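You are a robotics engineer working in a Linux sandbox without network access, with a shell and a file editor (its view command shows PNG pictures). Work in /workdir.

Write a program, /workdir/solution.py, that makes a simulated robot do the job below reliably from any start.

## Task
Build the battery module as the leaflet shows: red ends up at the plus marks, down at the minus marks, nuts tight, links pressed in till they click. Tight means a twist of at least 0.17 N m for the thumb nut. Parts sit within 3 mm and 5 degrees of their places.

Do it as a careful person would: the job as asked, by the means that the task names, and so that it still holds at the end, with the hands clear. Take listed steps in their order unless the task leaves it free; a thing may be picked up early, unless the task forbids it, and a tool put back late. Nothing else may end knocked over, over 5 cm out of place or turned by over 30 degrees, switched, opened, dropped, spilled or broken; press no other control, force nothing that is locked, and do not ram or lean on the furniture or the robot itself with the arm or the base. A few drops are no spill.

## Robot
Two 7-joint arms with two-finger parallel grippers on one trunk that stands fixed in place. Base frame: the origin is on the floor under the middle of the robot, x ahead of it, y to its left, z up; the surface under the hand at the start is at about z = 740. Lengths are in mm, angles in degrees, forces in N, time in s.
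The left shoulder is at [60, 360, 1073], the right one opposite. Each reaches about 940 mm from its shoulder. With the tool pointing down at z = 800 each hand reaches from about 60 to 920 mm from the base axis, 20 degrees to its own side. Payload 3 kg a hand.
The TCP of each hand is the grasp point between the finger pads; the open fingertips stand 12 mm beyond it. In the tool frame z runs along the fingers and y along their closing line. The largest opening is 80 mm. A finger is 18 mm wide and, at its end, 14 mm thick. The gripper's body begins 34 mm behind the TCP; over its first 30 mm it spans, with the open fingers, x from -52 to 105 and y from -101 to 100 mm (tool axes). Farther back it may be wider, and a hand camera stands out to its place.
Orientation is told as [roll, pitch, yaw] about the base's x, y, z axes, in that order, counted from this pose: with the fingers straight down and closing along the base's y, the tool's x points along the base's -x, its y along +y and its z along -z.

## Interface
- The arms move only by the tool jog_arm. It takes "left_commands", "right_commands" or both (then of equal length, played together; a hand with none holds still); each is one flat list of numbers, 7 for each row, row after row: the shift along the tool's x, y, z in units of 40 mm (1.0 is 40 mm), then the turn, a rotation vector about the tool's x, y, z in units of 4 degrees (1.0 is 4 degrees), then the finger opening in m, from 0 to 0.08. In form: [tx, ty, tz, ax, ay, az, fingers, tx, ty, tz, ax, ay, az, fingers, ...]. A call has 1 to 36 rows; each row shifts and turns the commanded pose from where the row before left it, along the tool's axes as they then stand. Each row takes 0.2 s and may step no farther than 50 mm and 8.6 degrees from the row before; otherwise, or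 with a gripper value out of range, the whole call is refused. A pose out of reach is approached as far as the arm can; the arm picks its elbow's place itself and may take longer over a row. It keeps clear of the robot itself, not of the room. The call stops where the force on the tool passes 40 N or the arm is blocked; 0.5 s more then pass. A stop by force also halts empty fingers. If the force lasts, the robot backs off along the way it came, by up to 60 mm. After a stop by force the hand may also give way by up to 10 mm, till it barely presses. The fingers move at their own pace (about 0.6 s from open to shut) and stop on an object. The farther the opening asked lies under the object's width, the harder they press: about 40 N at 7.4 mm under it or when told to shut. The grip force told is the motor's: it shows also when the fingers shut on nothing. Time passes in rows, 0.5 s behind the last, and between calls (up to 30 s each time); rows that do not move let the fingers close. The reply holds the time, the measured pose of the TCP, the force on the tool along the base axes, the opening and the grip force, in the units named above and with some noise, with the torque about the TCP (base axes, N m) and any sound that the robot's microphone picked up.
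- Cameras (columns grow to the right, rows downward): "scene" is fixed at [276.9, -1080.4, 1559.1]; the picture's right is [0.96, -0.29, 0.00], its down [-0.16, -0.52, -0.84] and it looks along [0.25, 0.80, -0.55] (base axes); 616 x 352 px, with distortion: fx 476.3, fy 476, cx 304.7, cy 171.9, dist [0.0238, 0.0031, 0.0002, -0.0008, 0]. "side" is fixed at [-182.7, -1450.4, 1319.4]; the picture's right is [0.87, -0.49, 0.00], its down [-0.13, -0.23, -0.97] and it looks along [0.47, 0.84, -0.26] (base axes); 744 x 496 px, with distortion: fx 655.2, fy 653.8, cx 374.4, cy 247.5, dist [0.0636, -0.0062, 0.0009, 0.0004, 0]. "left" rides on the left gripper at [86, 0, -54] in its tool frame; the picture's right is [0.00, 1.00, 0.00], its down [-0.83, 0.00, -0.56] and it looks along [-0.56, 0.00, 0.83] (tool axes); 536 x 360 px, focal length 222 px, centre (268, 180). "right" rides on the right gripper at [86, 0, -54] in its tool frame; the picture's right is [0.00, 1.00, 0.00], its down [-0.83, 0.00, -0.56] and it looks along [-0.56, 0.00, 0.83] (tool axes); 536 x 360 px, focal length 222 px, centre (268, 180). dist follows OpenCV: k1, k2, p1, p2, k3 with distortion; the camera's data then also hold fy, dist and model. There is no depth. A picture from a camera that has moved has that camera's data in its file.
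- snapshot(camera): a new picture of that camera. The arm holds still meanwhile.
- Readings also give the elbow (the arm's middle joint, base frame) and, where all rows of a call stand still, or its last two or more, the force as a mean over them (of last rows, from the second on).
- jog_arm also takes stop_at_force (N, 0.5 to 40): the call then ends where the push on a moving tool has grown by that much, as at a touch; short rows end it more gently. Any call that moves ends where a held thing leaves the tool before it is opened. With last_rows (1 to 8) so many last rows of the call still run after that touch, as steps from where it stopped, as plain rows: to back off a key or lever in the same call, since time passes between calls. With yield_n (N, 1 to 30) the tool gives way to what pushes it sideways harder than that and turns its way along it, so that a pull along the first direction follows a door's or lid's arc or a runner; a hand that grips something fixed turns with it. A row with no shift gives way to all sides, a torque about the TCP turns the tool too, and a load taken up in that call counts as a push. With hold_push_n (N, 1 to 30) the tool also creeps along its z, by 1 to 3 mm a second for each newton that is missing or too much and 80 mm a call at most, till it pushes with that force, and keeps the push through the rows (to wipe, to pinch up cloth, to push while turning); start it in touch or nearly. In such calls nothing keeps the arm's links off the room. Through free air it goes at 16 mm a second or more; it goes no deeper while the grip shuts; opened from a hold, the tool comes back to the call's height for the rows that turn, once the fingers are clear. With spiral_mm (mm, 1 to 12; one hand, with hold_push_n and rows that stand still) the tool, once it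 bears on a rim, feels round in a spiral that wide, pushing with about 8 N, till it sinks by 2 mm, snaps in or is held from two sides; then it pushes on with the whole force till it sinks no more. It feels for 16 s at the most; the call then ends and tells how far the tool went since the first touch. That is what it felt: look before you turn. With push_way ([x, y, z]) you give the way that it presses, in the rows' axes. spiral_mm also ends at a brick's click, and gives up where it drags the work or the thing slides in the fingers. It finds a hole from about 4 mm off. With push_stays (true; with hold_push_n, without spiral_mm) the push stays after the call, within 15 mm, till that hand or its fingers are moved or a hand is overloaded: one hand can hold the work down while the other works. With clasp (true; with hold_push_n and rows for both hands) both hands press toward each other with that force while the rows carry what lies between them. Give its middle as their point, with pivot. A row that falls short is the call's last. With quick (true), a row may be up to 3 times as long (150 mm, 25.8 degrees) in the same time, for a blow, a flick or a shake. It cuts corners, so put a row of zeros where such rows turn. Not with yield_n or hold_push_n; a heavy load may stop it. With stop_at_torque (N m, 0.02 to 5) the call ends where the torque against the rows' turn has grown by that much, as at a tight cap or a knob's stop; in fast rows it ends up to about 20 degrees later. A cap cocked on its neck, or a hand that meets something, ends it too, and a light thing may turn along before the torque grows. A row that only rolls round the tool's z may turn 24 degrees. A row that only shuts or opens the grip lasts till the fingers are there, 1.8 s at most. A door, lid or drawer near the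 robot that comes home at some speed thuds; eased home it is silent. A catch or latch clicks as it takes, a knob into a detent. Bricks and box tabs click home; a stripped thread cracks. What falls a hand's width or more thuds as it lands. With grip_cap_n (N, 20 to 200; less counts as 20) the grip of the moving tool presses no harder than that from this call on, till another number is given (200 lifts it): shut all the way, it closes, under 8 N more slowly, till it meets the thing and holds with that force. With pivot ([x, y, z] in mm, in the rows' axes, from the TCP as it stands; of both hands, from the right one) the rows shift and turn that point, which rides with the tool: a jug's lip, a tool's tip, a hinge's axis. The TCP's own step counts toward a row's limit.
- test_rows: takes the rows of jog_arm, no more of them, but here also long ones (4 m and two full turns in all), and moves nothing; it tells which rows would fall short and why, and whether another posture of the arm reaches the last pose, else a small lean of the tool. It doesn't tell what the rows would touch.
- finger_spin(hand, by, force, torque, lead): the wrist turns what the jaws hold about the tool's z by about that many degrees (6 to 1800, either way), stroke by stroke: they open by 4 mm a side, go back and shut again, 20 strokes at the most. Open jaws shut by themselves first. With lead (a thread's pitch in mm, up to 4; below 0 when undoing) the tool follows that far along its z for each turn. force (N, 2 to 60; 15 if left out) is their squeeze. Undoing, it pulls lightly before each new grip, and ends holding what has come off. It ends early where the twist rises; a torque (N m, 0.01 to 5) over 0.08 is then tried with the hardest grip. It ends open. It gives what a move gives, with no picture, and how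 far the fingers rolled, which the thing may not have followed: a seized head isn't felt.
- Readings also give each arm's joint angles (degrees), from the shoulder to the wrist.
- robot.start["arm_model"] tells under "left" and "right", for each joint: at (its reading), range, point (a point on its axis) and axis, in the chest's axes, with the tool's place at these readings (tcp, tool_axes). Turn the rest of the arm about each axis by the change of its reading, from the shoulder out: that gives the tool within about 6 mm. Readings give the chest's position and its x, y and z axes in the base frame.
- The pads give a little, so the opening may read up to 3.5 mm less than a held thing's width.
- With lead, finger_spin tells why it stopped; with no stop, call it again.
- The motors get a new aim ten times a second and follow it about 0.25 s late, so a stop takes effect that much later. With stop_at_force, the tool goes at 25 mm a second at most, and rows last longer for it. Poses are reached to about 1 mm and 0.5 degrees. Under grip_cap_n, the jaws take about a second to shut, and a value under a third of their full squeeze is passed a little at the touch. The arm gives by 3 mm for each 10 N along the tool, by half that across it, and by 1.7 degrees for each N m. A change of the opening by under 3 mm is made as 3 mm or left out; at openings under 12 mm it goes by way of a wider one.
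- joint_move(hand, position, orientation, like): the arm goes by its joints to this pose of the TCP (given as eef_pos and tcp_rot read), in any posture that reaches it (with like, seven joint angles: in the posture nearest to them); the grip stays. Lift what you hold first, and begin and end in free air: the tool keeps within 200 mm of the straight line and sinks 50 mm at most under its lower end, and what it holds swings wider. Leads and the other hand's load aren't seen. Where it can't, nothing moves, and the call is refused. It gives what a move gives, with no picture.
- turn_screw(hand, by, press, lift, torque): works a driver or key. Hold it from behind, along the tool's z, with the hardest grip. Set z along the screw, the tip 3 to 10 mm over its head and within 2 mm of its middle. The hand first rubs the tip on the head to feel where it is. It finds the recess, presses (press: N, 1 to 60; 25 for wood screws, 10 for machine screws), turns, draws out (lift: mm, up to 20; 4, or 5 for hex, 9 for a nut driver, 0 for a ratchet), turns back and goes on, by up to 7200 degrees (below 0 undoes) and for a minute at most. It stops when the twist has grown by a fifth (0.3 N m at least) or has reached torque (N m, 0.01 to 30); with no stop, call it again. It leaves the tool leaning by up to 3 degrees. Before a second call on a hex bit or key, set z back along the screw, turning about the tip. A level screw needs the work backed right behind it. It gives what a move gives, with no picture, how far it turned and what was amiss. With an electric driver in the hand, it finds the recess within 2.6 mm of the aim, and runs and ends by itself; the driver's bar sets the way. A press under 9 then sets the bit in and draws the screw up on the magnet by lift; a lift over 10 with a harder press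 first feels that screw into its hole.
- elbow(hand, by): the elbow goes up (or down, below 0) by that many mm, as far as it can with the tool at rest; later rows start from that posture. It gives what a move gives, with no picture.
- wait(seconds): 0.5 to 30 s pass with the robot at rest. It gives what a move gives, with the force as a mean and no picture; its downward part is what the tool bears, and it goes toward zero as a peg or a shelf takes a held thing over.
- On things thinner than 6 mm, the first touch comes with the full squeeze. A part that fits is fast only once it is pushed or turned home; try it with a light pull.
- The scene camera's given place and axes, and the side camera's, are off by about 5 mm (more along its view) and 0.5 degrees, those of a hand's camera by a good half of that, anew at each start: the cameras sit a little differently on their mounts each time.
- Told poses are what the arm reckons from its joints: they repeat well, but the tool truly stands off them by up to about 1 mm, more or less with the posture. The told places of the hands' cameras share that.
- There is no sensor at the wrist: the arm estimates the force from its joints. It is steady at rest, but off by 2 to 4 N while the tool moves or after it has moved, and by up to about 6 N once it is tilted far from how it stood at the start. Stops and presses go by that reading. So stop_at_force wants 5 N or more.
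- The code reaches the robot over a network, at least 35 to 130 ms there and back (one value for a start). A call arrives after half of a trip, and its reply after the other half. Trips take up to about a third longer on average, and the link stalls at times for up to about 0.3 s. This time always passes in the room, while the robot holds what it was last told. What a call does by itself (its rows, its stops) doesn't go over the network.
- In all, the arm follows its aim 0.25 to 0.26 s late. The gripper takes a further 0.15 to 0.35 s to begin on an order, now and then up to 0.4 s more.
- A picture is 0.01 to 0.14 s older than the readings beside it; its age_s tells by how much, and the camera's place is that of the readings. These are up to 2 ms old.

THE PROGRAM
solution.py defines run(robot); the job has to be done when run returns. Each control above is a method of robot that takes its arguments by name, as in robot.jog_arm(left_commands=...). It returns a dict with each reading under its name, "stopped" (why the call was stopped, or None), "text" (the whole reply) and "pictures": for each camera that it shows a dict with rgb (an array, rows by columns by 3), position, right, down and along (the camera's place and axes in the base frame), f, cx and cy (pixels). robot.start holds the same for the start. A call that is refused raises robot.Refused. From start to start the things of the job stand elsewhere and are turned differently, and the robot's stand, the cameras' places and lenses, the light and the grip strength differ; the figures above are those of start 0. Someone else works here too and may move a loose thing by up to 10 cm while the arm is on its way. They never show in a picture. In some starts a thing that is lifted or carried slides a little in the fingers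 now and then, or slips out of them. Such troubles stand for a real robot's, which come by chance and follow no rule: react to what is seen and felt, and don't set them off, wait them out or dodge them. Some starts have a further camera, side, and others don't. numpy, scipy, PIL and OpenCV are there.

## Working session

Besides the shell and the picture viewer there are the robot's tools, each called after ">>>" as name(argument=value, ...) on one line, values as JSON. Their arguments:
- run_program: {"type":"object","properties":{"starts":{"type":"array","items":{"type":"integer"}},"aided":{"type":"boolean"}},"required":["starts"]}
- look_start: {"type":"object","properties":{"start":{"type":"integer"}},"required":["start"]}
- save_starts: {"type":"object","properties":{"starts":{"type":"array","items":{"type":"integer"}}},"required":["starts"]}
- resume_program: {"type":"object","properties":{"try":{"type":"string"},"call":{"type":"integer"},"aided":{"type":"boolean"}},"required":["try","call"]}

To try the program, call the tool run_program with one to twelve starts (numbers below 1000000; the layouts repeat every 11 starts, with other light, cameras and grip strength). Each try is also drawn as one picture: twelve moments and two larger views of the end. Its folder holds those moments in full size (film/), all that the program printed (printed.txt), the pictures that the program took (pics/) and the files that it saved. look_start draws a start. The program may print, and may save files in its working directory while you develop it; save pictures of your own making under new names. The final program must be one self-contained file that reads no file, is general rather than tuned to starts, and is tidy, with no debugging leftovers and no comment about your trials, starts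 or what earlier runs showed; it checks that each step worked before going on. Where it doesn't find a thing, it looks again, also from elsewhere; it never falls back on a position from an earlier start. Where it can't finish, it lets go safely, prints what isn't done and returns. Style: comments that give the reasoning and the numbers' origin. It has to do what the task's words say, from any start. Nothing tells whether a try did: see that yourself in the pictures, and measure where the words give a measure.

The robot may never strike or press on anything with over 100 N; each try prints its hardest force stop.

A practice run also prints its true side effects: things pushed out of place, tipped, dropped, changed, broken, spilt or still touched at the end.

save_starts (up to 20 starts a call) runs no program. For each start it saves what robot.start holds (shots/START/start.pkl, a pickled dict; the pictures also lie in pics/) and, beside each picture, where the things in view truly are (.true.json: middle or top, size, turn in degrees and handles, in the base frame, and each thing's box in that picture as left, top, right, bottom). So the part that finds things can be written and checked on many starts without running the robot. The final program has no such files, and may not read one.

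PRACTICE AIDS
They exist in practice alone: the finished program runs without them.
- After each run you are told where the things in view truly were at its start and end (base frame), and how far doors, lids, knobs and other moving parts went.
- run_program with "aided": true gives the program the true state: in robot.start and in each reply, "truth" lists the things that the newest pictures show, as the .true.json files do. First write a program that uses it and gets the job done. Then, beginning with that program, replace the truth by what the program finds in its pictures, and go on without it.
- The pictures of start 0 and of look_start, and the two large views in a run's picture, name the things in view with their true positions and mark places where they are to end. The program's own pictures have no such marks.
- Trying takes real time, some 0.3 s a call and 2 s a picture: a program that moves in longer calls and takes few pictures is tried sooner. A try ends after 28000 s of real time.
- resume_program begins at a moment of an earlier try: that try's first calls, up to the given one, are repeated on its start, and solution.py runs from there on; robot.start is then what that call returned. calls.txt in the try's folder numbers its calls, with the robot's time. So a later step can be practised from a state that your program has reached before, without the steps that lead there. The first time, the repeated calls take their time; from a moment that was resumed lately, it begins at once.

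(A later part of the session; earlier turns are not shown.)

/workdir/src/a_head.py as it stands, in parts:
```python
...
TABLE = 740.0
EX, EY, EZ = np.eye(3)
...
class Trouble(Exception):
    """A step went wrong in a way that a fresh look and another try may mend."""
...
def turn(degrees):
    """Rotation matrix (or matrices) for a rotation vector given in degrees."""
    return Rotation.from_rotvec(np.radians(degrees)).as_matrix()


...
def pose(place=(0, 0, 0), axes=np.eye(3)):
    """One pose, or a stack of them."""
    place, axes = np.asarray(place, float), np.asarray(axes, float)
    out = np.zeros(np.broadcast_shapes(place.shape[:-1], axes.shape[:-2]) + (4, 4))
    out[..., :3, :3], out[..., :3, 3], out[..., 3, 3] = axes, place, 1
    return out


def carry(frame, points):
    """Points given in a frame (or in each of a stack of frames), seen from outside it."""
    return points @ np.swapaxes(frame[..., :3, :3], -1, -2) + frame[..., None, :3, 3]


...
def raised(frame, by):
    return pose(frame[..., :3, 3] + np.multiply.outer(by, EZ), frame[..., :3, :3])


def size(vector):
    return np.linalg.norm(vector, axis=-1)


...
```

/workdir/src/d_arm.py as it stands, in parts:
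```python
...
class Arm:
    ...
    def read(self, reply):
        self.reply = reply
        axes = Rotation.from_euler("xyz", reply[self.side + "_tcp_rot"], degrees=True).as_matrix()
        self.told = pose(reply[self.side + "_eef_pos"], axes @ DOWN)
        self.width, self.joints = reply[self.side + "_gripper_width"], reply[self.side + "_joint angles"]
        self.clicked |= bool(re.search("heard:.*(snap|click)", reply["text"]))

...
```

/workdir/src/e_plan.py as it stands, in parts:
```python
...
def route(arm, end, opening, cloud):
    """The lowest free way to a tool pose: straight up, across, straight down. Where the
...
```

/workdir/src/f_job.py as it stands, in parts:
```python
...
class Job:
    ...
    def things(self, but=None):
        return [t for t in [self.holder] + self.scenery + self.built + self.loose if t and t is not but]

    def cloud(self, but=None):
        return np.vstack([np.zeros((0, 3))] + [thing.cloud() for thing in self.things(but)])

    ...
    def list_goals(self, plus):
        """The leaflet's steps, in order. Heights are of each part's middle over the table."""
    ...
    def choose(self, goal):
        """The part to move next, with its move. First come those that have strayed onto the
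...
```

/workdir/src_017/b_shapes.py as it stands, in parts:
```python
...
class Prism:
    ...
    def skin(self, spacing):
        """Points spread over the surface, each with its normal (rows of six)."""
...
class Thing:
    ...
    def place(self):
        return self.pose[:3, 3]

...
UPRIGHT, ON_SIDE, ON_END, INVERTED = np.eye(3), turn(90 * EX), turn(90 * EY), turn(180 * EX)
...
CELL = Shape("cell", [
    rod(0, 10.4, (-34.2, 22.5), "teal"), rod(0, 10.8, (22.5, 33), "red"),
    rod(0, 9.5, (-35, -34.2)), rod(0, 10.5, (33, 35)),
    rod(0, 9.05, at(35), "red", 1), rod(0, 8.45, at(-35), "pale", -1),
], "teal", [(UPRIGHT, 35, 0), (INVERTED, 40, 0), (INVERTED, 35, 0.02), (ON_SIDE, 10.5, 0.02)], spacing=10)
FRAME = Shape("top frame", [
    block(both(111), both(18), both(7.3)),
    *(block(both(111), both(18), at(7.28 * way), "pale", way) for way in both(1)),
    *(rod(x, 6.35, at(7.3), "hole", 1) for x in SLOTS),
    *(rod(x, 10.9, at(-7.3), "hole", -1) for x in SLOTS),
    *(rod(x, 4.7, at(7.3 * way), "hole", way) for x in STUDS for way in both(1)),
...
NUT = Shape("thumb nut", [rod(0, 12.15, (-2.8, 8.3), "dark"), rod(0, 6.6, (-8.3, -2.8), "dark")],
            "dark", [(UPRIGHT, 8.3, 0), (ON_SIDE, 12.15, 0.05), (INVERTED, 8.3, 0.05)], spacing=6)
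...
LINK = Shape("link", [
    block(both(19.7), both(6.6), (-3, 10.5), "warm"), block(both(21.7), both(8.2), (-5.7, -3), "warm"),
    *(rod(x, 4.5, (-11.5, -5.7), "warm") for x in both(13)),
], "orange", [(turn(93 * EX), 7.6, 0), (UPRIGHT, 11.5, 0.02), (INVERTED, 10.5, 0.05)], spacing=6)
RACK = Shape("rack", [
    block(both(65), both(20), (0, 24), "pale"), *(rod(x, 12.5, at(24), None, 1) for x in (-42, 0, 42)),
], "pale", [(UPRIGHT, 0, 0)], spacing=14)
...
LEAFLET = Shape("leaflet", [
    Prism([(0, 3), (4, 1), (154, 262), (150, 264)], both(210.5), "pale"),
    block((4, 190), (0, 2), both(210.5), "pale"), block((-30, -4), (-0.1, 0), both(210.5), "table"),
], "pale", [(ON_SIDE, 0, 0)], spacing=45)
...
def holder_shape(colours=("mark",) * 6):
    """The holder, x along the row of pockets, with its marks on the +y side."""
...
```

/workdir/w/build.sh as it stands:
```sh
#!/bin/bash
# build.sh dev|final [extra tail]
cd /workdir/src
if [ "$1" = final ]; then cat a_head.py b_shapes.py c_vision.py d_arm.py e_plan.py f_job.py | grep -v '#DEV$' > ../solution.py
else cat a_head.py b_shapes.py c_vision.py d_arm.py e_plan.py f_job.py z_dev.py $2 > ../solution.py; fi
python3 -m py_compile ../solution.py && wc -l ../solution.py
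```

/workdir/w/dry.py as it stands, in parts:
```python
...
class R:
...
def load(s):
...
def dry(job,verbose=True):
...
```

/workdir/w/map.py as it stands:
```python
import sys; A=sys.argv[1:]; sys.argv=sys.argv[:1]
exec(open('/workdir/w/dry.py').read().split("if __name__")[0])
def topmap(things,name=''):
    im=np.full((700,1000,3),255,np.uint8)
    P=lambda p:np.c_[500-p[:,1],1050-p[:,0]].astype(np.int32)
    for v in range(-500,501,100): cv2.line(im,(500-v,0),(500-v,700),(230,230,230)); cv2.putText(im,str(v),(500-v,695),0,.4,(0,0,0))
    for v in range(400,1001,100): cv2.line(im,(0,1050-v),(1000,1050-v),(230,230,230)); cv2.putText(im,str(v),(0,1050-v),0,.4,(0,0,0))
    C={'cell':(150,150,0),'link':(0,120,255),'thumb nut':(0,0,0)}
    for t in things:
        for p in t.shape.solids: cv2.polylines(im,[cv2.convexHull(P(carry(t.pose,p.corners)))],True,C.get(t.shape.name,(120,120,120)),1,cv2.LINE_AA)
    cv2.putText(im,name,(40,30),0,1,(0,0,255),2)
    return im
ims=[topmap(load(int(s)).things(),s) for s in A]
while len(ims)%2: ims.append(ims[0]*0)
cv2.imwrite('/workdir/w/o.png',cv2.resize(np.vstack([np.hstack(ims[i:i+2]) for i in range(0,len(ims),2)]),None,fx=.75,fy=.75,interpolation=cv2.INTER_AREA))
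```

```bash
cd /workdir; export OMP_NUM_THREADS=1 OPENBLAS_NUM_THREADS=1; python3 - <<'EOF'
import sys; sys.argv=['x','a','b']
exec(open('/workdir/w/dry.py').read().split("if __name__")[0])
for s in range(11):
    j=load(s); h=j.holder.place
    print(s,'holder',h[:2].round(),[ (t.shape.name,(t.place-h)[:2].round().tolist(),round(np.degrees(np.arctan2(t.pose[1,0],t.pose[0,0])))) for t in j.scenery])
    for sh in (CELL,FRAME,NUT,LINK): print('    ',sh.name,[ (*(t.place-h)[:2].round().astype(int).tolist(),) + (('U',) if sh is LINK and t.pose[2,2]>.7 else ()) for t in j.loose if t.shape is sh and not (sh is CELL and t.pose[2,2]<0)])
EOF
python3 w/map.py 0 1 2 3 5 8
```

```text
0 holder [ 720. -100.] [('leaflet', [149.0, 47.0], 2), ('rack', [-80.0, 235.0], 90)]
     cell [(70, 135), (99, 229), (100, 348)]
     top frame [(-185, 71)]
     thumb nut [(-145, -284), (93, -142)]
     link [(-68, -182), (3, -174), (101, -91)]
1 holder [670.  49.] [('leaflet', [108.0, -102.0], -6), ('rack', [-80.0, 236.0], 90), ('rack', [30.0, 236.0], 90)]
     cell [(-110, 350), (-84, 3), (-226, 175)]
     top frame [(-198, 112)]
     thumb nut [(-115, -285), (-184, -291)]
     link [(-182, 6), (-6, -220, 'U'), (-118, -131)]
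2 holder [720.  50.] [('leaflet', [140.0, -91.0], 11), ('rack', [-80.0, 236.0], -90), ('rack', [30.0, 236.0], -90)]
     cell [(-141, 133), (-73, 89), (-25, 163)]
     top frame [(-244, 42)]
     thumb nut [(0, -245), (32, -352)]
     link [(-71, -169), (-93, -38), (10, -177)]
3 holder [771.  -0.] [('leaflet', [165.0, 5.0], 13), ('rack', [-80.0, 236.0], 90), ('rack', [29.0, 235.0], 90)]
     cell [(9, 341), (-102, 103), (132, 384)]
     top frame [(-213, 83)]
     thumb nut [(-195, -154), (-13, -267)]
     link [(-97, -134), (-16, -160), (-100, -56)]
4 holder [669.   0.] [('leaflet', [154.0, 35.0], 9), ('rack', [-80.0, 235.0], 90), ('rack', [30.0, 235.0], -90)]
     cell [(91, 28), (91, 137), (-146, 124)]
     top frame [(-170, -53)]
     thumb nut [(46, -323), (97, -218)]
     link [(-45, -209, 'U'), (43, -163), (-198, -191)]
5 holder [770.  50.] [('leaflet', [176.0, 25.0], -14), ('rack', [-80.0, 235.0], 90), ('rack', [30.0, 235.0], -90)]
     cell [(-132, 152), (87, 99), (-9, 163)]
     top frame [(-163, -38)]
     thumb nut [(-39, -334), (85, -258)]
     link [(91, -52), (-197, -196), (-3, -167)]
6 holder [ 670. -100.] [('leaflet', [138.0, -55.0], -3)]
     cell [(131, 197), (-174, -21), (-117, 141)]
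     top frame [(86, -92)]
     thumb nut [(-80, -277), (-223, -161)]
     link [(-201, -95), (-3, -220), (-61, -155)]
7 holder [670. -99.] [('leaflet', [171.0, 3.0], 8), ('rack', [-80.0, 235.0], -90)]
     cell [(99, 144), (80, 35), (-182, 155)]
     top frame [(-206, 8)]
     thumb nut [(-71, -279), (110, -269)]
     link [(-89, -118), (89, -18), (-188, -214)]
8 holder [770.   0.] [('leaflet', [168.0, -35.0], -8), ('rack', [-80.0, 235.0], 90), ('rack', [30.0, 235.0], -90)]
     cell [(-167, 282), (96, 114), (180, 277)]
     top frame [(-171, 80)]
     thumb nut [(-137, -325), (-11, -338)]
     link [(-65, -186), (-120, -93), (100, -164)]
9 holder [670.   1.] [('leaflet', [157.0, -69.0], -8), ('rack', [-80.0, 235.0], -90), ('rack', [30.0, 235.0], -90)]
     cell [(83, -6), (-86, 77), (-256, 210)]
     top frame [(-184, -20)]
     thumb nut [(87, -336), (-223, -175)]
     link [(-74, -257), (-38, -174), (84, -145)]
10 holder [770.  50.] [('leaflet', [167.0, 30.0], -13), ('rack', [-80.0, 236.0], -90), ('rack', [30.0, 235.0], 90)]
     cell [(-23, 204), (-186, 285), (89, 136)]
     top frame [(-261, 37)]
     thumb nut [(-144, -301), (0, -222)]
     link [(-61, -152), (-91, -214), (-231, -126)]
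```

View /workdir/w/o.png

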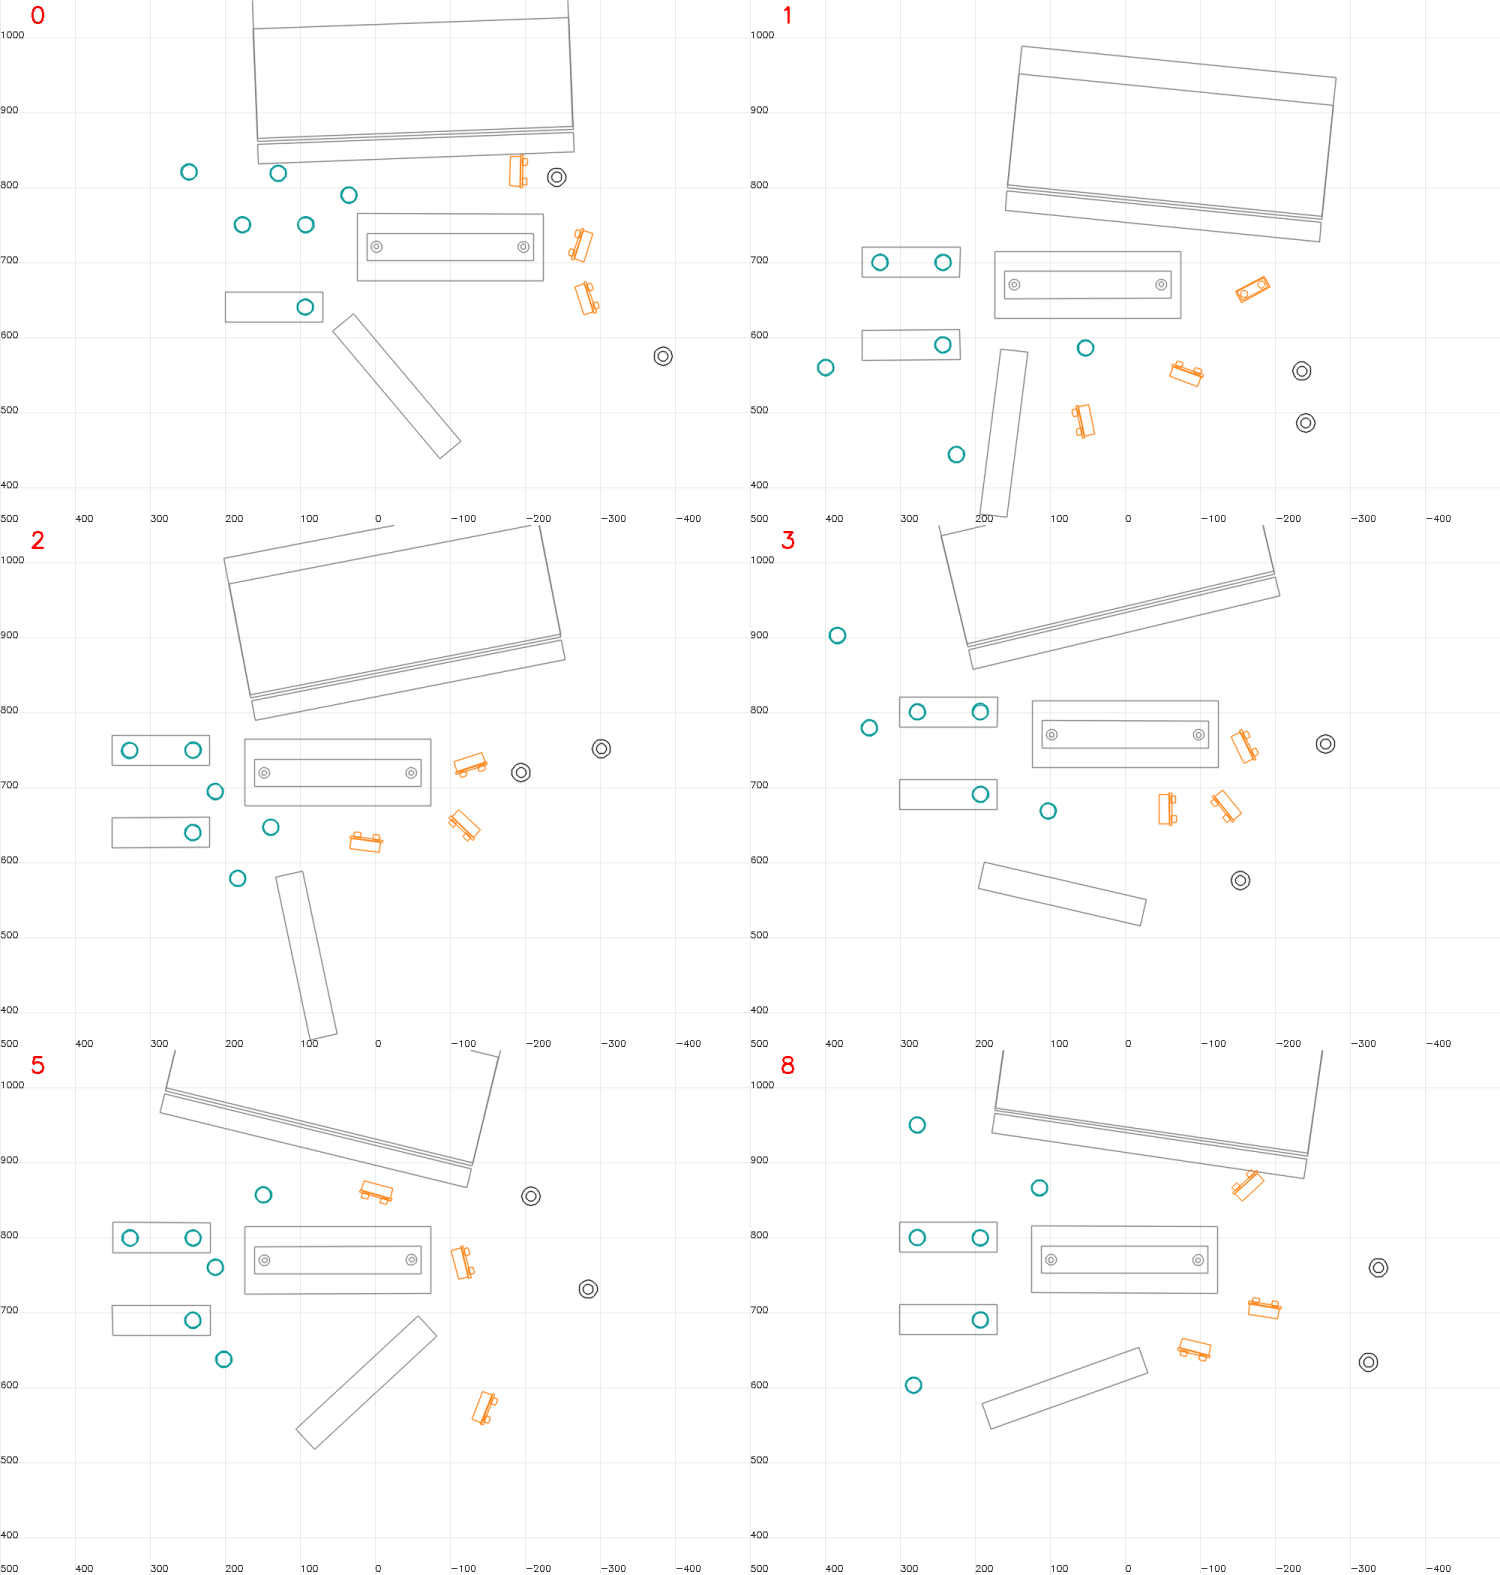

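```bash
cd /workdir; export OMP_NUM_THREADS=1 OPENBLAS_NUM_THREADS=1; cat > w/rnd.py <<'EOF'
import sys; ARGS=sys.argv[1:]; sys.argv=['x','a','b']
exec(open('/workdir/w/dry.py').read().split("if __name__")[0])
def layout(seed):
    g=np.random.default_rng(seed); job=Job(R()); job.park=lambda but=None:0
    h=np.array([g.choice([670,720,770]),g.choice([-100,-50,0,50]),TABLE],float)
    job.holder=Thing(holder_shape(),pose(h,turn(90*EZ)))
    job.scenery=[Thing(RACK,pose(h+[x,235,0],turn(90*EZ))) for x in (-80,30)]
    def gap(t,others):
        a=t.cloud(); a=a[a[:,2]<TABLE+45][:,:2]; 
        b=np.vstack([carry(o.pose,np.vstack([p.skin(5)[:,:3] for p in o.shape.solids if p.colour!='table'])) for o in others]); b=b[b[:,2]<TABLE+75]
        return cKDTree(b[:,:2]).query(a)[0].min()
    while True:
        t=Thing(LEAFLET,pose(h+[g.uniform(108,178),g.uniform(-105,55),0],turn(g.uniform(-14,14)*EZ)@ON_SIDE))
        if gap(Thing(LEAFLET,t.pose),job.things())>5: job.scenery.insert(0,t); break
    for x,y in ((-80,193),(30,193),(30,277)): job.loose.append(Thing(CELL,pose(h+[x,y,40],INVERTED)))
    for sh,n,c,r in ((FRAME,1,(-110,0),200),(CELL,3,(-40,190),230),(LINK,3,(-60,-130),180),(NUT,2,(-50,-255),180)):
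        for _ in range(n):
            while True:
                d=g.uniform(-r,r,2)
                if size(d)>r: continue
                ax,z,_=sh.rests[1 if sh is LINK and g.random()<.1 else 0]
                t=Thing(sh,pose(h+[*(d+c),z],turn(g.uniform(0,360)*EZ)@ax))
                loc=carry(np.linalg.inv(job.scenery[0].pose),t.cloud())
                if ((loc[:,0]>-12)&(abs(loc[:,2])<222)).any() or np.hypot(*t.place[:2])>990 or t.cloud()[:,0].min()<330: continue
                if gap(t,job.things())>12: job.loose.append(t); break
    job.list_goals(np.array([0,1,0,1,0,1],bool))
    return job
def solve(job,out):
    n=0
    while job.goals:
        goal=job.goals[0]
        for _ in range(12):
            part,move=job.choose(goal); a=move.arm; place=move.target@move.grasp; n+=1
            for o in job.arms:
                if o is not a: o.aim=route(o,o.home,40,job.cloud())[-1]
            route(a,raised(move.pick,45),move.opening,job.cloud()); a.aim=move.pick
            if move.width:
                a.part,a.grasp=part,move.grasp; route(a,raised(place,40),move.width,job.cloud(part))
            else: out.append('drag '+part.shape.name)
            a.aim=raised(place,45); a.part=None; part.pose=move.target
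            if move.seats: job.loose.remove(part); job.built.append(part); break
        else: raise Trouble('12 moves')
        job.goals.pop(0)
    return n
if __name__=='__main__':
  for seed in (range(int(ARGS[0]),int(ARGS[1])) if ARGS[-1]!='l' else map(int,ARGS[:-1])):
    job=layout(seed); t=time.time(); out=[]
    try: n=solve(job,out); print(seed,'ok',n,out,'%.0fs'%(time.time()-t),flush=True)
    except Trouble as e:
        g=job.goals[0]
        print(seed,'FAIL',g.name,e,out,job.holder.place[:2],[(p.place-job.holder.place)[:2].round().tolist() for p in job.loose if p.shape is g.shape],'%.0fs'%(time.time()-t),flush=True)
EOF
w/build.sh dev; nohup python3 w/rnd.py 0 120 > w/rnd1.txt 2>&1 &
sleep 100; cat w/rnd1.txt
```

```text
1738 ../solution.py
0 ok 16 [] 7s
1 ok 15 [] 6s
2 FAIL link 5-6 no link can be taken [] [770. -50.] [[78.0, -65.0]] 36s
3 ok 17 [] 11s
4 ok 20 [] 8s
5 ok 19 ['drag link'] 9s
6 ok 16 [] 6s
```

>>> run_program(starts=[11,12,13,14,15,16,17,18,19,20,21], aided=true)

```text
start 11: the program ran to its end; ended at 560 s after 298 calls; force stops 0; side effects: none; picture: runs/018_start11/film.png
truly, at the start (base frame, mm): lithium cell middle [820.0, 248.0, 775.0], turned 160.0 degrees; lithium cell middle [818.0, 129.0, 775.0], turned 54.0 degrees; lithium cell middle [640.0, 93.0, 780.0], turned -90.0 degrees; lithium cell middle [750.0, 177.0, 780.0], turned -90.0 degrees; lithium cell middle [789.0, 35.0, 775.0], turned -61.0 degrees; lithium cell middle [750.0, 93.0, 780.0], turned -90.0 degrees; top frame middle [534.0, -29.0, 747.0], turned 40.0 degrees; thumb nut middle [575.0, -384.0, 748.0], turned -82.0 degrees; thumb nut middle [813.0, -242.0, 748.0], turned -20.0 degrees; cell link middle [652.0, -283.0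, 748.0], turned -161.0 degrees; cell link middle [723.0, -274.0, 748.0], turned -18.0 degrees; cell link middle [821.0, -191.0, 748.0], turned 180.0 degrees
truly, at the end (base frame, mm): 
cell 3: the cell slipped out of the fingers
cell 6: no cell can be taken
cell 6: no cell can be taken
cell 6: no cell can be taken
cell 6: no cell can be taken
cell 6: no cell can be taken
cell 6: no cell can be taken
Giving up: six tries have failed. Not done: cell 6, top frame, right thumb nut, left thumb nut, link 1-2, link 3-4, link 5-6

start 12: the program ran to its end; ended at 807 s after 328 calls; force stops 0; side effects: none; picture: runs/018_start12/film.png
truly, at the start (base frame, mm): lithium cell middle [444.0, 225.0, 775.0], turned 97.0 degrees; lithium cell middle [586.0, 53.0, 775.0], turned 142.0 degrees; lithium cell middle [590.0, 243.0, 780.0], turned -90.0 degrees; lithium cell middle [700.0, 327.0, 780.0], turned -90.0 degrees; lithium cell middle [560.0, 399.0, 775.0], turned 75.0 degrees; lithium cell middle [700.0, 243.0, 780.0], turned -90.0 degrees; top frame middle [472.0, 162.0, 747.0], turned -7.0 degrees; thumb nut middle [555.0, -235.0, 748.0], turned 19.0 degrees; thumb nut middle [486.0, -241.0, 748.0], turned -80.0 degrees; cell link middle [488.0, 56.0, 748.0], turned 12.0 degrees; cell link middle [552.0, -82.0, 748.0], turned -110.0 degrees; cell link middle [664.0, -170.0, 751.0], turned -62.0 degrees
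truly, at the end (base frame, mm): lithium cell middle [670.0, 63.0, 789.0], turned 112.0 degrees; lithium cell middle [670.0, 115.0, 789.0], turned 127.0 degrees; lithium cell middle [670.0, 37.0, 789.0], turned -90.0 degrees; lithium cell middle [670.0, -15.0, 789.0], turned -90.0 degrees; lithium cell middle [670.0, 11.0, 789.0], turned 74.0 degrees; lithium cell middle [670.0, 89.0, 789.0], turned -105.0 degrees; top frame middle [670.0, 50.0, 823.0], turned -90.0 degrees; thumb nut middle [670.0, -48.0, 839.0], turned 74.0 degrees; thumb nut middle [670.0, 148.0, 839.0], turned -114.0 degrees; cell link middle [670.0, -2.0, 836.0], turned -90.0 degrees; cell link middle [670.0, 50.0, 836.0], turned -90.0 degrees; cell link middle [670.0, 102.0, 836.0], turned -90.0 degrees
The battery module is built.

start 13: the program ran to its end; ended at 941 s after 405 calls; force stops 0; side effects: none; picture: runs/018_start13/film.png
truly, at the start (base frame, mm): lithium cell middle [579.0, 183.0, 775.0], turned -20.0 degrees; lithium cell middle [647.0, 139.0, 775.0], turned -34.0 degrees; lithium cell middle [640.0, 243.0, 780.0], turned -90.0 degrees; lithium cell middle [750.0, 327.0, 780.0], turned -90.0 degrees; lithium cell middle [695.0, 213.0, 775.0], turned -22.0 degrees; lithium cell middle [750.0, 243.0, 780.0], turned -90.0 degrees; top frame middle [476.0, 91.0, 747.0], turned -168.0 degrees; thumb nut middle [752.0, -302.0, 748.0], turned 124.0 degrees; thumb nut middle [720.0, -195.0, 748.0], turned -142.0 degrees; cell link middle [628.0, 12.0, 748.0], turned -98.0 degrees; cell link middle [649.0, -118.0, 748.0], turned 46.0 degrees; cell link middle [729.0, -127.0, 748.0], turned 108.0 degrees
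truly, at the end (base frame, mm): lithium cell middle [720.0, 11.0, 789.0], turned -35.0 degrees; lithium cell middle [720.0, 115.0, 789.0], turned 11.0 degrees; lithium cell middle [720.0, 37.0, 789.0], turned -90.0 degrees; lithium cell middle [720.0, -15.0, 789.0], turned -90.0 degrees; lithium cell middle [720.0, 63.0, 789.0], turned -6.0 degrees; lithium cell middle [720.0, 89.0, 789.0], turned -105.0 degrees; top frame middle [720.0, 50.0, 823.0], turned -90.0 degrees; thumb nut middle [720.0, 148.0, 839.0], turned -105.0 degrees; thumb nut middle [720.0, -48.0, 839.0], turned -90.0 degrees; cell link middle [720.0, 102.0, 836.0], turned 90.0 degrees; cell link middle [720.0, -2.0, 836.0], turned -90.0 degrees; cell link middle [720.0, 50.0, 836.0], turned -90.0 degrees
link 5-6: the link is not seen down in its seat
The battery module is built.

start 14: the program ran to its end; ended at 1208 s after 549 calls; force stops 0; side effects: none; picture: runs/018_start14/film.png
truly, at the start (base frame, mm): lithium cell middle [667.0, 102.0, 775.0], turned 161.0 degrees; lithium cell middle [777.0, 340.0, 775.0], turned 9.0 degrees; lithium cell middle [690.0, 193.0, 780.0], turned -90.0 degrees; lithium cell middle [800.0, 277.0, 780.0], turned -90.0 degrees; lithium cell middle [901.0, 383.0, 775.0], turned 152.0 degrees; lithium cell middle [800.0, 193.0, 780.0], turned -90.0 degrees; top frame middle [557.0, 83.0, 747.0], turned 77.0 degrees; thumb nut middle [574.0, -153.0, 748.0], turned 107.0 degrees; thumb nut middle [757.0, -268.0, 748.0], turned 12.0 degrees; cell link middle [673.0, -133.0, 748.0], turned 39.0 degrees; cell link middle [669.0, -57.0, 748.0], turned -179.0 degrees; cell link middle [754.0, -160.0, 748.0], turned -153.0 degrees
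truly, at the end (base frame, mm): lithium cell middle [770.0, 66.0, 789.0], turned 36.0 degrees; lithium cell middle [770.0, 13.0, 789.0], turned 84.0 degrees; lithium cell middle [770.0, -13.0, 789.0], turned -90.0 degrees; lithium cell middle [770.0, -65.0, 789.0], turned -75.0 degrees; lithium cell middle [770.0, -39.0, 789.0], turned 105.0 degrees; lithium cell middle [770.0, 39.0, 789.0], turned -135.0 degrees; top frame middle [771.0, 0.0, 823.0], turned 90.0 degrees; thumb nut middle [770.0, 98.0, 839.0], turned -15.0 degrees; thumb nut middle [770.0, -98.0, 839.0], turned 61.0 degrees; cell link middle [771.0, -52.0, 836.0], turned -90.0 degrees; cell link middle [771.0, 52.0, 836.0], turned -90.0 degrees; cell link middle [771.0, 0.0, 836.0], turned -90.0 degrees
cell 1: the cell slipped out of the fingers
link 5-6: the link slipped out of the fingers
The battery module is built.

start 15: the program ran to its end; ended at 825 s after 344 calls; force stops 0; side effects: none; picture: runs/018_start15/film.png
truly, at the start (base frame, mm): lithium cell middle [761.0, 28.0, 775.0], turned 56.0 degrees; lithium cell middle [524.0, 124.0, 775.0], turned 104.0 degrees; lithium cell middle [590.0, 193.0, 780.0], turned -90.0 degrees; lithium cell middle [700.0, 277.0, 780.0], turned -90.0 degrees; lithium cell middle [761.0, 137.0, 775.0], turned -43.0 degrees; lithium cell middle [700.0, 193.0, 780.0], turned -90.0 degrees; top frame middle [500.0, -53.0, 747.0], turned -128.0 degrees; thumb nut middle [715.0, -323.0, 748.0], turned -179.0 degrees; thumb nut middle [767.0, -218.0, 748.0], turned 53.0 degrees; cell link middle [471.0, -191.0, 748.0], turned -103.0 degrees; cell link middle [625.0, -209.0, 751.0], turned -110.0 degrees; cell link middle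 [712.0, -162.0, 748.0], turned 97.0 degrees; leaflet middle [919.0, 50.0, 873.0], turned -81.0 degrees
truly, at the end (base frame, mm): lithium cell middle [670.0, 65.0, 789.0], turned 102.0 degrees; lithium cell middle [670.0, -39.0, 789.0], turned 59.0 degrees; lithium cell middle [670.0, -13.0, 789.0], turned -90.0 degrees; lithium cell middle [670.0, -65.0, 789.0], turned -91.0 degrees; lithium cell middle [670.0, 13.0, 789.0], turned -73.0 degrees; lithium cell middle [670.0, 39.0, 789.0], turned -105.0 degrees; top frame middle [670.0, 0.0, 823.0], turned -90.0 degrees; thumb nut middle [670.0, 98.0, 839.0], turned 154.0 degrees; thumb nut middle [670.0, -98.0, 839.0], turned 110.0 degrees; cell link middle [670.0, 0.0, 836.0], turned -90.0 degrees; cell link middle [670.0, 52.0, 836.0], turned -90.0 degrees; cell link middle [670.0, -52.0, 836.0], turned -90.0 degrees
The battery module is built.

start 16: the program ran to its end; ended at 1110 s after 455 calls; force stops 0; side effects: none; picture: runs/018_start16/film.png
truly, at the start (base frame, mm): lithium cell middle [638.0, 202.0, 775.0], turned -38.0 degrees; lithium cell middle [760.0, 213.0, 775.0], turned 88.0 degrees; lithium cell middle [690.0, 243.0, 780.0], turned -90.0 degrees; lithium cell middle [800.0, 327.0, 780.0], turned -90.0 degrees; lithium cell middle [857.0, 149.0, 775.0], turned 112.0 degrees; lithium cell middle [800.0, 243.0, 780.0], turned -90.0 degrees; top frame middle [607.0, 12.0, 747.0], turned -47.0 degrees; thumb nut middle [731.0, -284.0, 748.0], turned 115.0 degrees; thumb nut middle [855.0, -208.0, 748.0], turned 53.0 degrees; cell link middle [572.0, -146.0, 748.0], turned 159.0 degrees; cell link middle [767.0, -117.0, 748.0], turned -167.0 degrees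; cell link middle [859.0, -1.0, 748.0], turned 73.0 degrees
truly, at the end (base frame, mm): lithium cell middle [770.0, 12.0, 789.0], turned 78.0 degrees; lithium cell middle [770.0, 63.0, 789.0], turned -107.0 degrees; lithium cell middle [770.0, 37.0, 789.0], turned -90.0 degrees; lithium cell middle [770.0, -14.0, 789.0], turned -90.0 degrees; lithium cell middle [770.0, 115.0, 789.0], turned 171.0 degrees; lithium cell middle [770.0, 89.0, 789.0], turned -127.0 degrees; top frame middle [771.0, 50.0, 823.0], turned -90.0 degrees; thumb nut middle [770.0, 148.0, 839.0], turned -104.0 degrees; thumb nut middle [770.0, -48.0, 839.0], turned 108.0 degrees; cell link middle [771.0, 50.0, 836.0], turned -90.0 degrees; cell link middle [770.0, 102.0, 836.0], turned 90.0 degrees; cell link middle [771.0, -2.0, 836.0], turned -90.0 degrees
The battery module is built.

start 17: the program ran to its end; ended at 1136 s after 456 calls; force stops 1, the hardest at 40 N; side effects: none; picture: runs/018_start17/film.png
truly, at the start (base frame, mm): lithium cell middle [496.0, -121.0, 775.0], turned -82.0 degrees; lithium cell middle [801.0, 97.0, 775.0], turned 43.0 degrees; lithium cell middle [590.0, 93.0, 780.0], turned -90.0 degrees; lithium cell middle [700.0, 177.0, 780.0], turned -90.0 degrees; lithium cell middle [553.0, 42.0, 775.0], turned -167.0 degrees; lithium cell middle [700.0, 93.0, 780.0], turned -90.0 degrees; top frame middle [756.0, -192.0, 747.0], turned 94.0 degrees; thumb nut middle [447.0, -261.0, 748.0], turned 93.0 degrees; thumb nut middle [589.0, -376.0, 748.0], turned -87.0 degrees; cell link middle [469.0, -196.0, 748.0], turned 159.0 degrees; cell link middle [667.0, -321.0, 748.0], turned 166.0 degrees; cell link middle [610.0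, -255.0, 748.0], turned -62.0 degrees; leaflet middle [904.0, -160.0, 873.0], turned -93.0 degrees
truly, at the end (base frame, mm): 
top frame: the top frame is not where it was
The battery module is built.

start 18: the program ran to its end; ended at 1125 s after 485 calls; force stops 0; side effects: none; picture: runs/018_start18/film.png
truly, at the start (base frame, mm): lithium cell middle [769.0, 44.0, 775.0], turned -156.0 degrees; lithium cell middle [488.0, 55.0, 775.0], turned -154.0 degrees; lithium cell middle [590.0, 93.0, 780.0], turned -90.0 degrees; lithium cell middle [700.0, 177.0, 780.0], turned -90.0 degrees; lithium cell middle [750.0, -65.0, 775.0], turned 117.0 degrees; lithium cell middle [700.0, 93.0, 780.0], turned -90.0 degrees; top frame middle [463.0, -93.0, 747.0], turned -83.0 degrees; thumb nut middle [599.0, -379.0, 748.0], turned 17.0 degrees; thumb nut middle [781.0, -369.0, 748.0], turned 98.0 degrees; cell link middle [482.0, -313.0, 748.0], turned -176.0 degrees; cell link middle [580.0, -218.0, 748.0], turned 25.0 degrees; cell link middle [759.0, -119.0, 748.0], turned -153.0 degrees
truly, at the end (base frame, mm): 
cell 3: the cell slipped out of the fingers
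cell 6: the cell slipped out of the fingers
link 5-6: the link is not seen down in its seat
The battery module is built.

start 19: the program ran to its end; ended at 989 s after 412 calls; force stops 1, the hardest at 40 N; side effects: none; picture: runs/018_start19/film.png
truly, at the start (base frame, mm): lithium cell middle [865.0, 114.0, 775.0], turned -84.0 degrees; lithium cell middle [603.0, 282.0, 775.0], turned -114.0 degrees; lithium cell middle [690.0, 193.0, 780.0], turned -90.0 degrees; lithium cell middle [800.0, 277.0, 780.0], turned -90.0 degrees; lithium cell middle [949.0, 277.0, 775.0], turned 59.0 degrees; lithium cell middle [800.0, 193.0, 780.0], turned -90.0 degrees; top frame middle [599.0, 80.0, 747.0], turned 110.0 degrees; thumb nut middle [758.0, -338.0, 748.0], turned 41.0 degrees; thumb nut middle [633.0, -325.0, 748.0], turned -78.0 degrees; cell link middle [649.0, -93.0, 748.0], turned 74.0 degrees; cell link middle [705.0, -186.0, 748.0], turned -100.0 degrees; cell link middle [869.0, -163.0, 748.0], turned -49.0 degrees
truly, at the end (base frame, mm): lithium cell middle [770.0, 65.0, 789.0], turned -24.0 degrees; lithium cell middle [770.0, 13.0, 789.0], turned -38.0 degrees; lithium cell middle [770.0, -13.0, 789.0], turned -90.0 degrees; lithium cell middle [770.0, -65.0, 789.0], turned -74.0 degrees; lithium cell middle [770.0, -39.0, 789.0], turned 119.0 degrees; lithium cell middle [770.0, 39.0, 789.0], turned 165.0 degrees; top frame middle [770.0, 0.0, 823.0], turned 90.0 degrees; thumb nut middle [770.0, -98.0, 839.0], turned 103.0 degrees; thumb nut middle [770.0, 98.0, 839.0], turned 161.0 degrees; cell link middle [770.0, 0.0, 836.0], turned -90.0 degrees; cell link middle [770.0, -52.0, 836.0], turned 90.0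 degrees; cell link middle [770.0, 52.0, 836.0], turned -91.0 degrees
link 5-6: the link is not seen down in its seat
The battery module is built.

start 20: the program ran to its end; ended at 934 s after 423 calls; force stops 0; side effects: none; picture: runs/018_start20/film.png
truly, at the start (base frame, mm): lithium cell middle [753.0, -6.0, 775.0], turned -2.0 degrees; lithium cell middle [584.0, 76.0, 775.0], turned 101.0 degrees; lithium cell middle [590.0, 193.0, 780.0], turned -90.0 degrees; lithium cell middle [700.0, 277.0, 780.0], turned -90.0 degrees; lithium cell middle [415.0, 209.0, 775.0], turned -47.0 degrees; lithium cell middle [700.0, 193.0, 780.0], turned -90.0 degrees; top frame middle [486.0, -20.0, 747.0], turned 104.0 degrees; thumb nut middle [447.0, -174.0, 748.0], turned -41.0 degrees; thumb nut middle [757.0, -337.0, 748.0], turned -152.0 degrees; cell link middle [595.0, -257.0, 748.0], turned 54.0 degrees; cell link middle [632.0, -175.0, 748.0], turned -153.0 degrees; cell link middle [754.0, -146.0, 748.0], turned 156.0 degrees
truly, at the end (base frame, mm): lithium cell middle [670.0, 65.0, 789.0], turned 12.0 degrees; lithium cell middle [670.0, 13.0, 789.0], turned 41.0 degrees; lithium cell middle [670.0, -13.0, 789.0], turned -90.0 degrees; lithium cell middle [670.0, -65.0, 789.0], turned -89.0 degrees; lithium cell middle [670.0, -39.0, 789.0], turned -62.0 degrees; lithium cell middle [670.0, 39.0, 789.0], turned -105.0 degrees; top frame middle [670.0, 0.0, 823.0], turned 90.0 degrees; thumb nut middle [670.0, -98.0, 839.0], turned 15.0 degrees; thumb nut middle [670.0, 98.0, 839.0], turned 176.0 degrees; cell link middle [670.0, 0.0, 836.0], turned -90.0 degrees; cell link middle [670.0, 52.0, 836.0], turned -90.0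 degrees; cell link middle [670.0, -52.0, 836.0], turned -90.0 degrees
link 3-4: the link is not seen down in its seat
link 5-6: the link is not seen down in its seat
The battery module is built.

start 21: the program ran to its end; ended at 948 s after 383 calls; force stops 0; side effects: none; picture: runs/018_start21/film.png
truly, at the start (base frame, mm): lithium cell middle [859.0, 187.0, 775.0], turned 21.0 degrees; lithium cell middle [583.0, 335.0, 775.0], turned 177.0 degrees; lithium cell middle [690.0, 243.0, 780.0], turned -90.0 degrees; lithium cell middle [800.0, 327.0, 780.0], turned -90.0 degrees; lithium cell middle [746.0, 254.0, 775.0], turned -78.0 degrees; lithium cell middle [800.0, 243.0, 780.0], turned -90.0 degrees; top frame middle [509.0, 87.0, 747.0], turned -41.0 degrees; thumb nut middle [625.0, -251.0, 748.0], turned -166.0 degrees; thumb nut middle [770.0, -172.0, 748.0], turned -131.0 degrees; cell link middle [540.0, -75.0, 748.0], turned -10.0 degrees; cell link middle [678.0, -164.0, 748.0], turned 158.0 degrees; cell link middle [709.0, -101.0, 748.0], turned -21.0 degrees
truly, at the end (base frame, mm): lithium cell middle [770.0, 115.0, 789.0], turned 66.0 degrees; lithium cell middle [770.0, 11.0, 789.0], turned -138.0 degrees; lithium cell middle [770.0, 37.0, 789.0], turned -83.0 degrees; lithium cell middle [770.0, -15.0, 789.0], turned -90.0 degrees; lithium cell middle [770.0, 63.0, 789.0], turned 27.0 degrees; lithium cell middle [770.0, 89.0, 789.0], turned -135.0 degrees; top frame middle [770.0, 50.0, 823.0], turned -90.0 degrees; thumb nut middle [770.0, 148.0, 839.0], turned -48.0 degrees; thumb nut middle [770.0, -48.0, 839.0], turned -74.0 degrees; cell link middle [770.0, -2.0, 836.0], turned -90.0 degrees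; cell link middle [770.0, 50.0, 836.0], turned -90.0 degrees; cell link middle [770.0, 102.0, 836.0], turned 90.0 degrees
The battery module is built.
```

```bash
cd /workdir; grep -c ok w/rnd1.txt; grep FAIL w/rnd1.txt; echo; grep -v "cand\|    go" runs/018_start11/log.txt | awk '$1+0>200 && $1+0<400' | cut -c1-200 | head -90
```

```text
117
2 FAIL link 5-6 no link can be taken [] [770. -50.] [[78.0, -65.0]] 36s
59 FAIL link 5-6 no link can be taken [] [770.   0.] [[81.0, -28.0]] 22s
91 FAIL cell 6 no cell can be taken [] [770. -50.] [[159.0, 137.0]] 6s

 210.9     TEXT joint_move 
 216.9   found holder [719.9 -99.9 740. ] tilt 0.0 yaw 90.0
 216.9   found leaflet [863.3 -53.3 740.9] tilt 90.1 yaw 2.5
 216.9   found rack [639.6 134.4 740. ] tilt 0.4 yaw 90.2
 216.9   found rack [749.2 135.  739.9] tilt 0.3 yaw 90.1
 216.9   found cell [719.8 -34.9 789. ] tilt 0.0 yaw 90.0
 216.9   found top frame [534.2 -29.2 747.1] tilt 0.2 yaw -139.9
 216.9   found cell [820.  248.1 775. ] tilt 0.1 yaw 147.0
 216.9   found cell [821.   19.5 750.5] tilt 90.2 yaw -51.1
 216.9   found cell [749.8 177.1 780.1] tilt 179.9 yaw 169.7
 216.9   found cell [640.1  93.  779.9] tilt 179.7 yaw 167.2
 216.9   found cell [743.4  94.6 781. ] tilt 165.7 yaw -170.0
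 216.9   found link [ 581.3 -160.5  747.7] tilt 93.0 yaw -0.6
 216.9   found link [ 651.5 -282.   747.5] tilt 93.3 yaw -161.1
 216.9   found link [ 722.8 -274.7  747.6] tilt 93.0 yaw -18.0
 216.9   found thumb nut [ 660.1 -399.4  748.3] tilt 0.2 yaw -128.9
 216.9   found thumb nut [ 574.  -383.3  748.3] tilt 0.4 yaw -121.7
 216.9 MARK call 112
 216.9   move left cell pick [820.  248.1 804. ] lean 18 yaw 0 open 37 -> SEAT [719.9 -86.9 818. ] lean 18 yaw -60
 228.1   close#24 cell q 0.88 [819.4 247.7 775. ] tilt 0.0 yaw 147.8 moved [-0.6 -0.4 -0.1]
 238.2   load#25 cell share 0.88 shift(tool) [-1.35  0.4   0.8 ] turn [-0.68 -0.31  0.22]
 243.7   fit_in cell 3 left -0.2 [-0.33  0.06] 
 243.7 MARK call 125
 246.7     MISS left joints allow a turn about the tool's z of: [200.0, -160.0] [3.7, 65.4, 43.0, 72.3, -42.4, 41.4, -9.9]
 248.4     MISS left joints allow a turn about the tool's z of: [200.0, -160.0] [3.8, 65.4, 43.0, 72.3, -42.4, 41.4, -9.9]
 249.4   check#26 cell q 0.83 [720.3 -86.5 788.8] tilt 0.4 yaw 90.1 moved [ 0.4  0.4 -0.2]
 249.4 MARK call 130
 249.4   move left cell pick [740.7 101.  809.9] lean 34 yaw -137 open 37 -> table [474.5 105.1 756.9] lean 51 yaw 60
 258.4   close#27 cell q 0.92 [742.8  94.2 781. ] tilt 165.8 yaw -170.0 moved [-0.6 -0.4  0. ]
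 271.9   load#28 cell share 0.87 shift(tool) [ 0.16  0.06 -0.24] turn [-0.    0.22 -0.03]
 279.2 MARK call 145
 279.2   move left cell pick [444.4  52.9 757.1] lean 30 yaw -120 open 37 -> table [425.8  43.3 806.3] lean 60 yaw -150
 288.7   close#29 cell q 0.85 [460.9  78.9 750.5] tilt 90.0 yaw -29.5 moved [ 0.9 -1.1 -0. ]
 297.8   load#30 cell share 0.97 shift(tool) [-0.62 -0.09 -0.4 ] turn [ 0.07  0.09 -0.1 ]
 305.5 MARK call 159
 315.0     TEXT joint_move 
 315.0   move right cell pick [420.  40. 804.] lean 0 yaw -0 open 37 -> SEAT [ 719.9 -138.9  818. ] lean 0 yaw 90
 318.5   close#31 cell q 0.84 [419.5  39.6 775. ] tilt 0.0 yaw 118.8 moved [-0.5 -0.4 -0. ]
 328.2   load#32 cell share 0.81 shift(tool) [ 0.42 -0.2   0.05] turn [ 0.3  -0.82  0.02]
 334.0   fit_in cell 5 left 0.3 [ 0.11 -0.04] 
 334.0 MARK call 174
 337.4   check#33 cell q 0.78 [ 720.7 -139.3  789.8] tilt 1.3 yaw 90.0 moved [ 0.9 -0.3  0.8]
 337.4 MARK call 178
 337.4   move right cell pick [640.1  93.  808.9] lean 0 yaw 90 open 37 -> SEAT [719.8 -60.9 818. ] lean 0 yaw 90
 341.1   close#34 cell q 0.87 [639.7  92.4 780. ] tilt 180.0 yaw 165.8 moved [-0.4 -0.6  0.1]
 349.8   load#35 cell share 0.85 shift(tool) [-0.96 -0.09  0.28] turn [ 0.11 -0.92  0.  ]
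 355.8   fit_in cell 2 left 0.1 [-0.05 -0.46] 
 355.8 MARK call 192
 359.2   check#36 cell q 0.71 [720.8 -61.3 790.2] tilt 178.2 yaw 90.1 moved [ 0.9 -0.4  1.2]
 359.2 MARK call 196
 367.2     TEXT joint_move 
 367.2   move left cell pick [749.8 177.1 809.1] lean 6 yaw 0 open 37 -> SEAT [ 719.9 -112.9  818. ] lean 6 yaw -75
 370.7   close#37 cell q 0.86 [749.2 177.3 780. ] tilt 180.0 yaw 168.6 moved [-0.6  0.1 -0.1]
 380.9   load#38 cell share 0.87 shift(tool) [-0.6   0.04  0.53] turn [-0.09  0.12  0.01]
 386.4   fit_in cell 4 left -0.3 [ 0.05 -0.06] 
 386.4 MARK call 211
 388.4     MISS left joints allow a turn about the tool's z of: [180.0, -160.0] [18.4, 76.2, 40.0, 43.2, -38.2, 65.3, -29.7]
 390.4   check#39 cell q 0.75 [ 719.8 -112.9  789.2] tilt 179.4 yaw 90.1 moved [-0.   0.1  0.2]
 390.4 MARK call 215
 390.4 TROUBLE no cell can be taken
 398.1     MISS left joints allow a turn about the tool's z of: [250.0, -180.0] [-45.9, -40.8, 32.3, 154.7, 23.5, 63.2, -31.7]
 399.7     MISS left joints allow a turn about the tool's z of: [250.0, -180.0] [-46.0, -40.8, 32.4, 154.6, 23.2, 63.3, -31.6]
```

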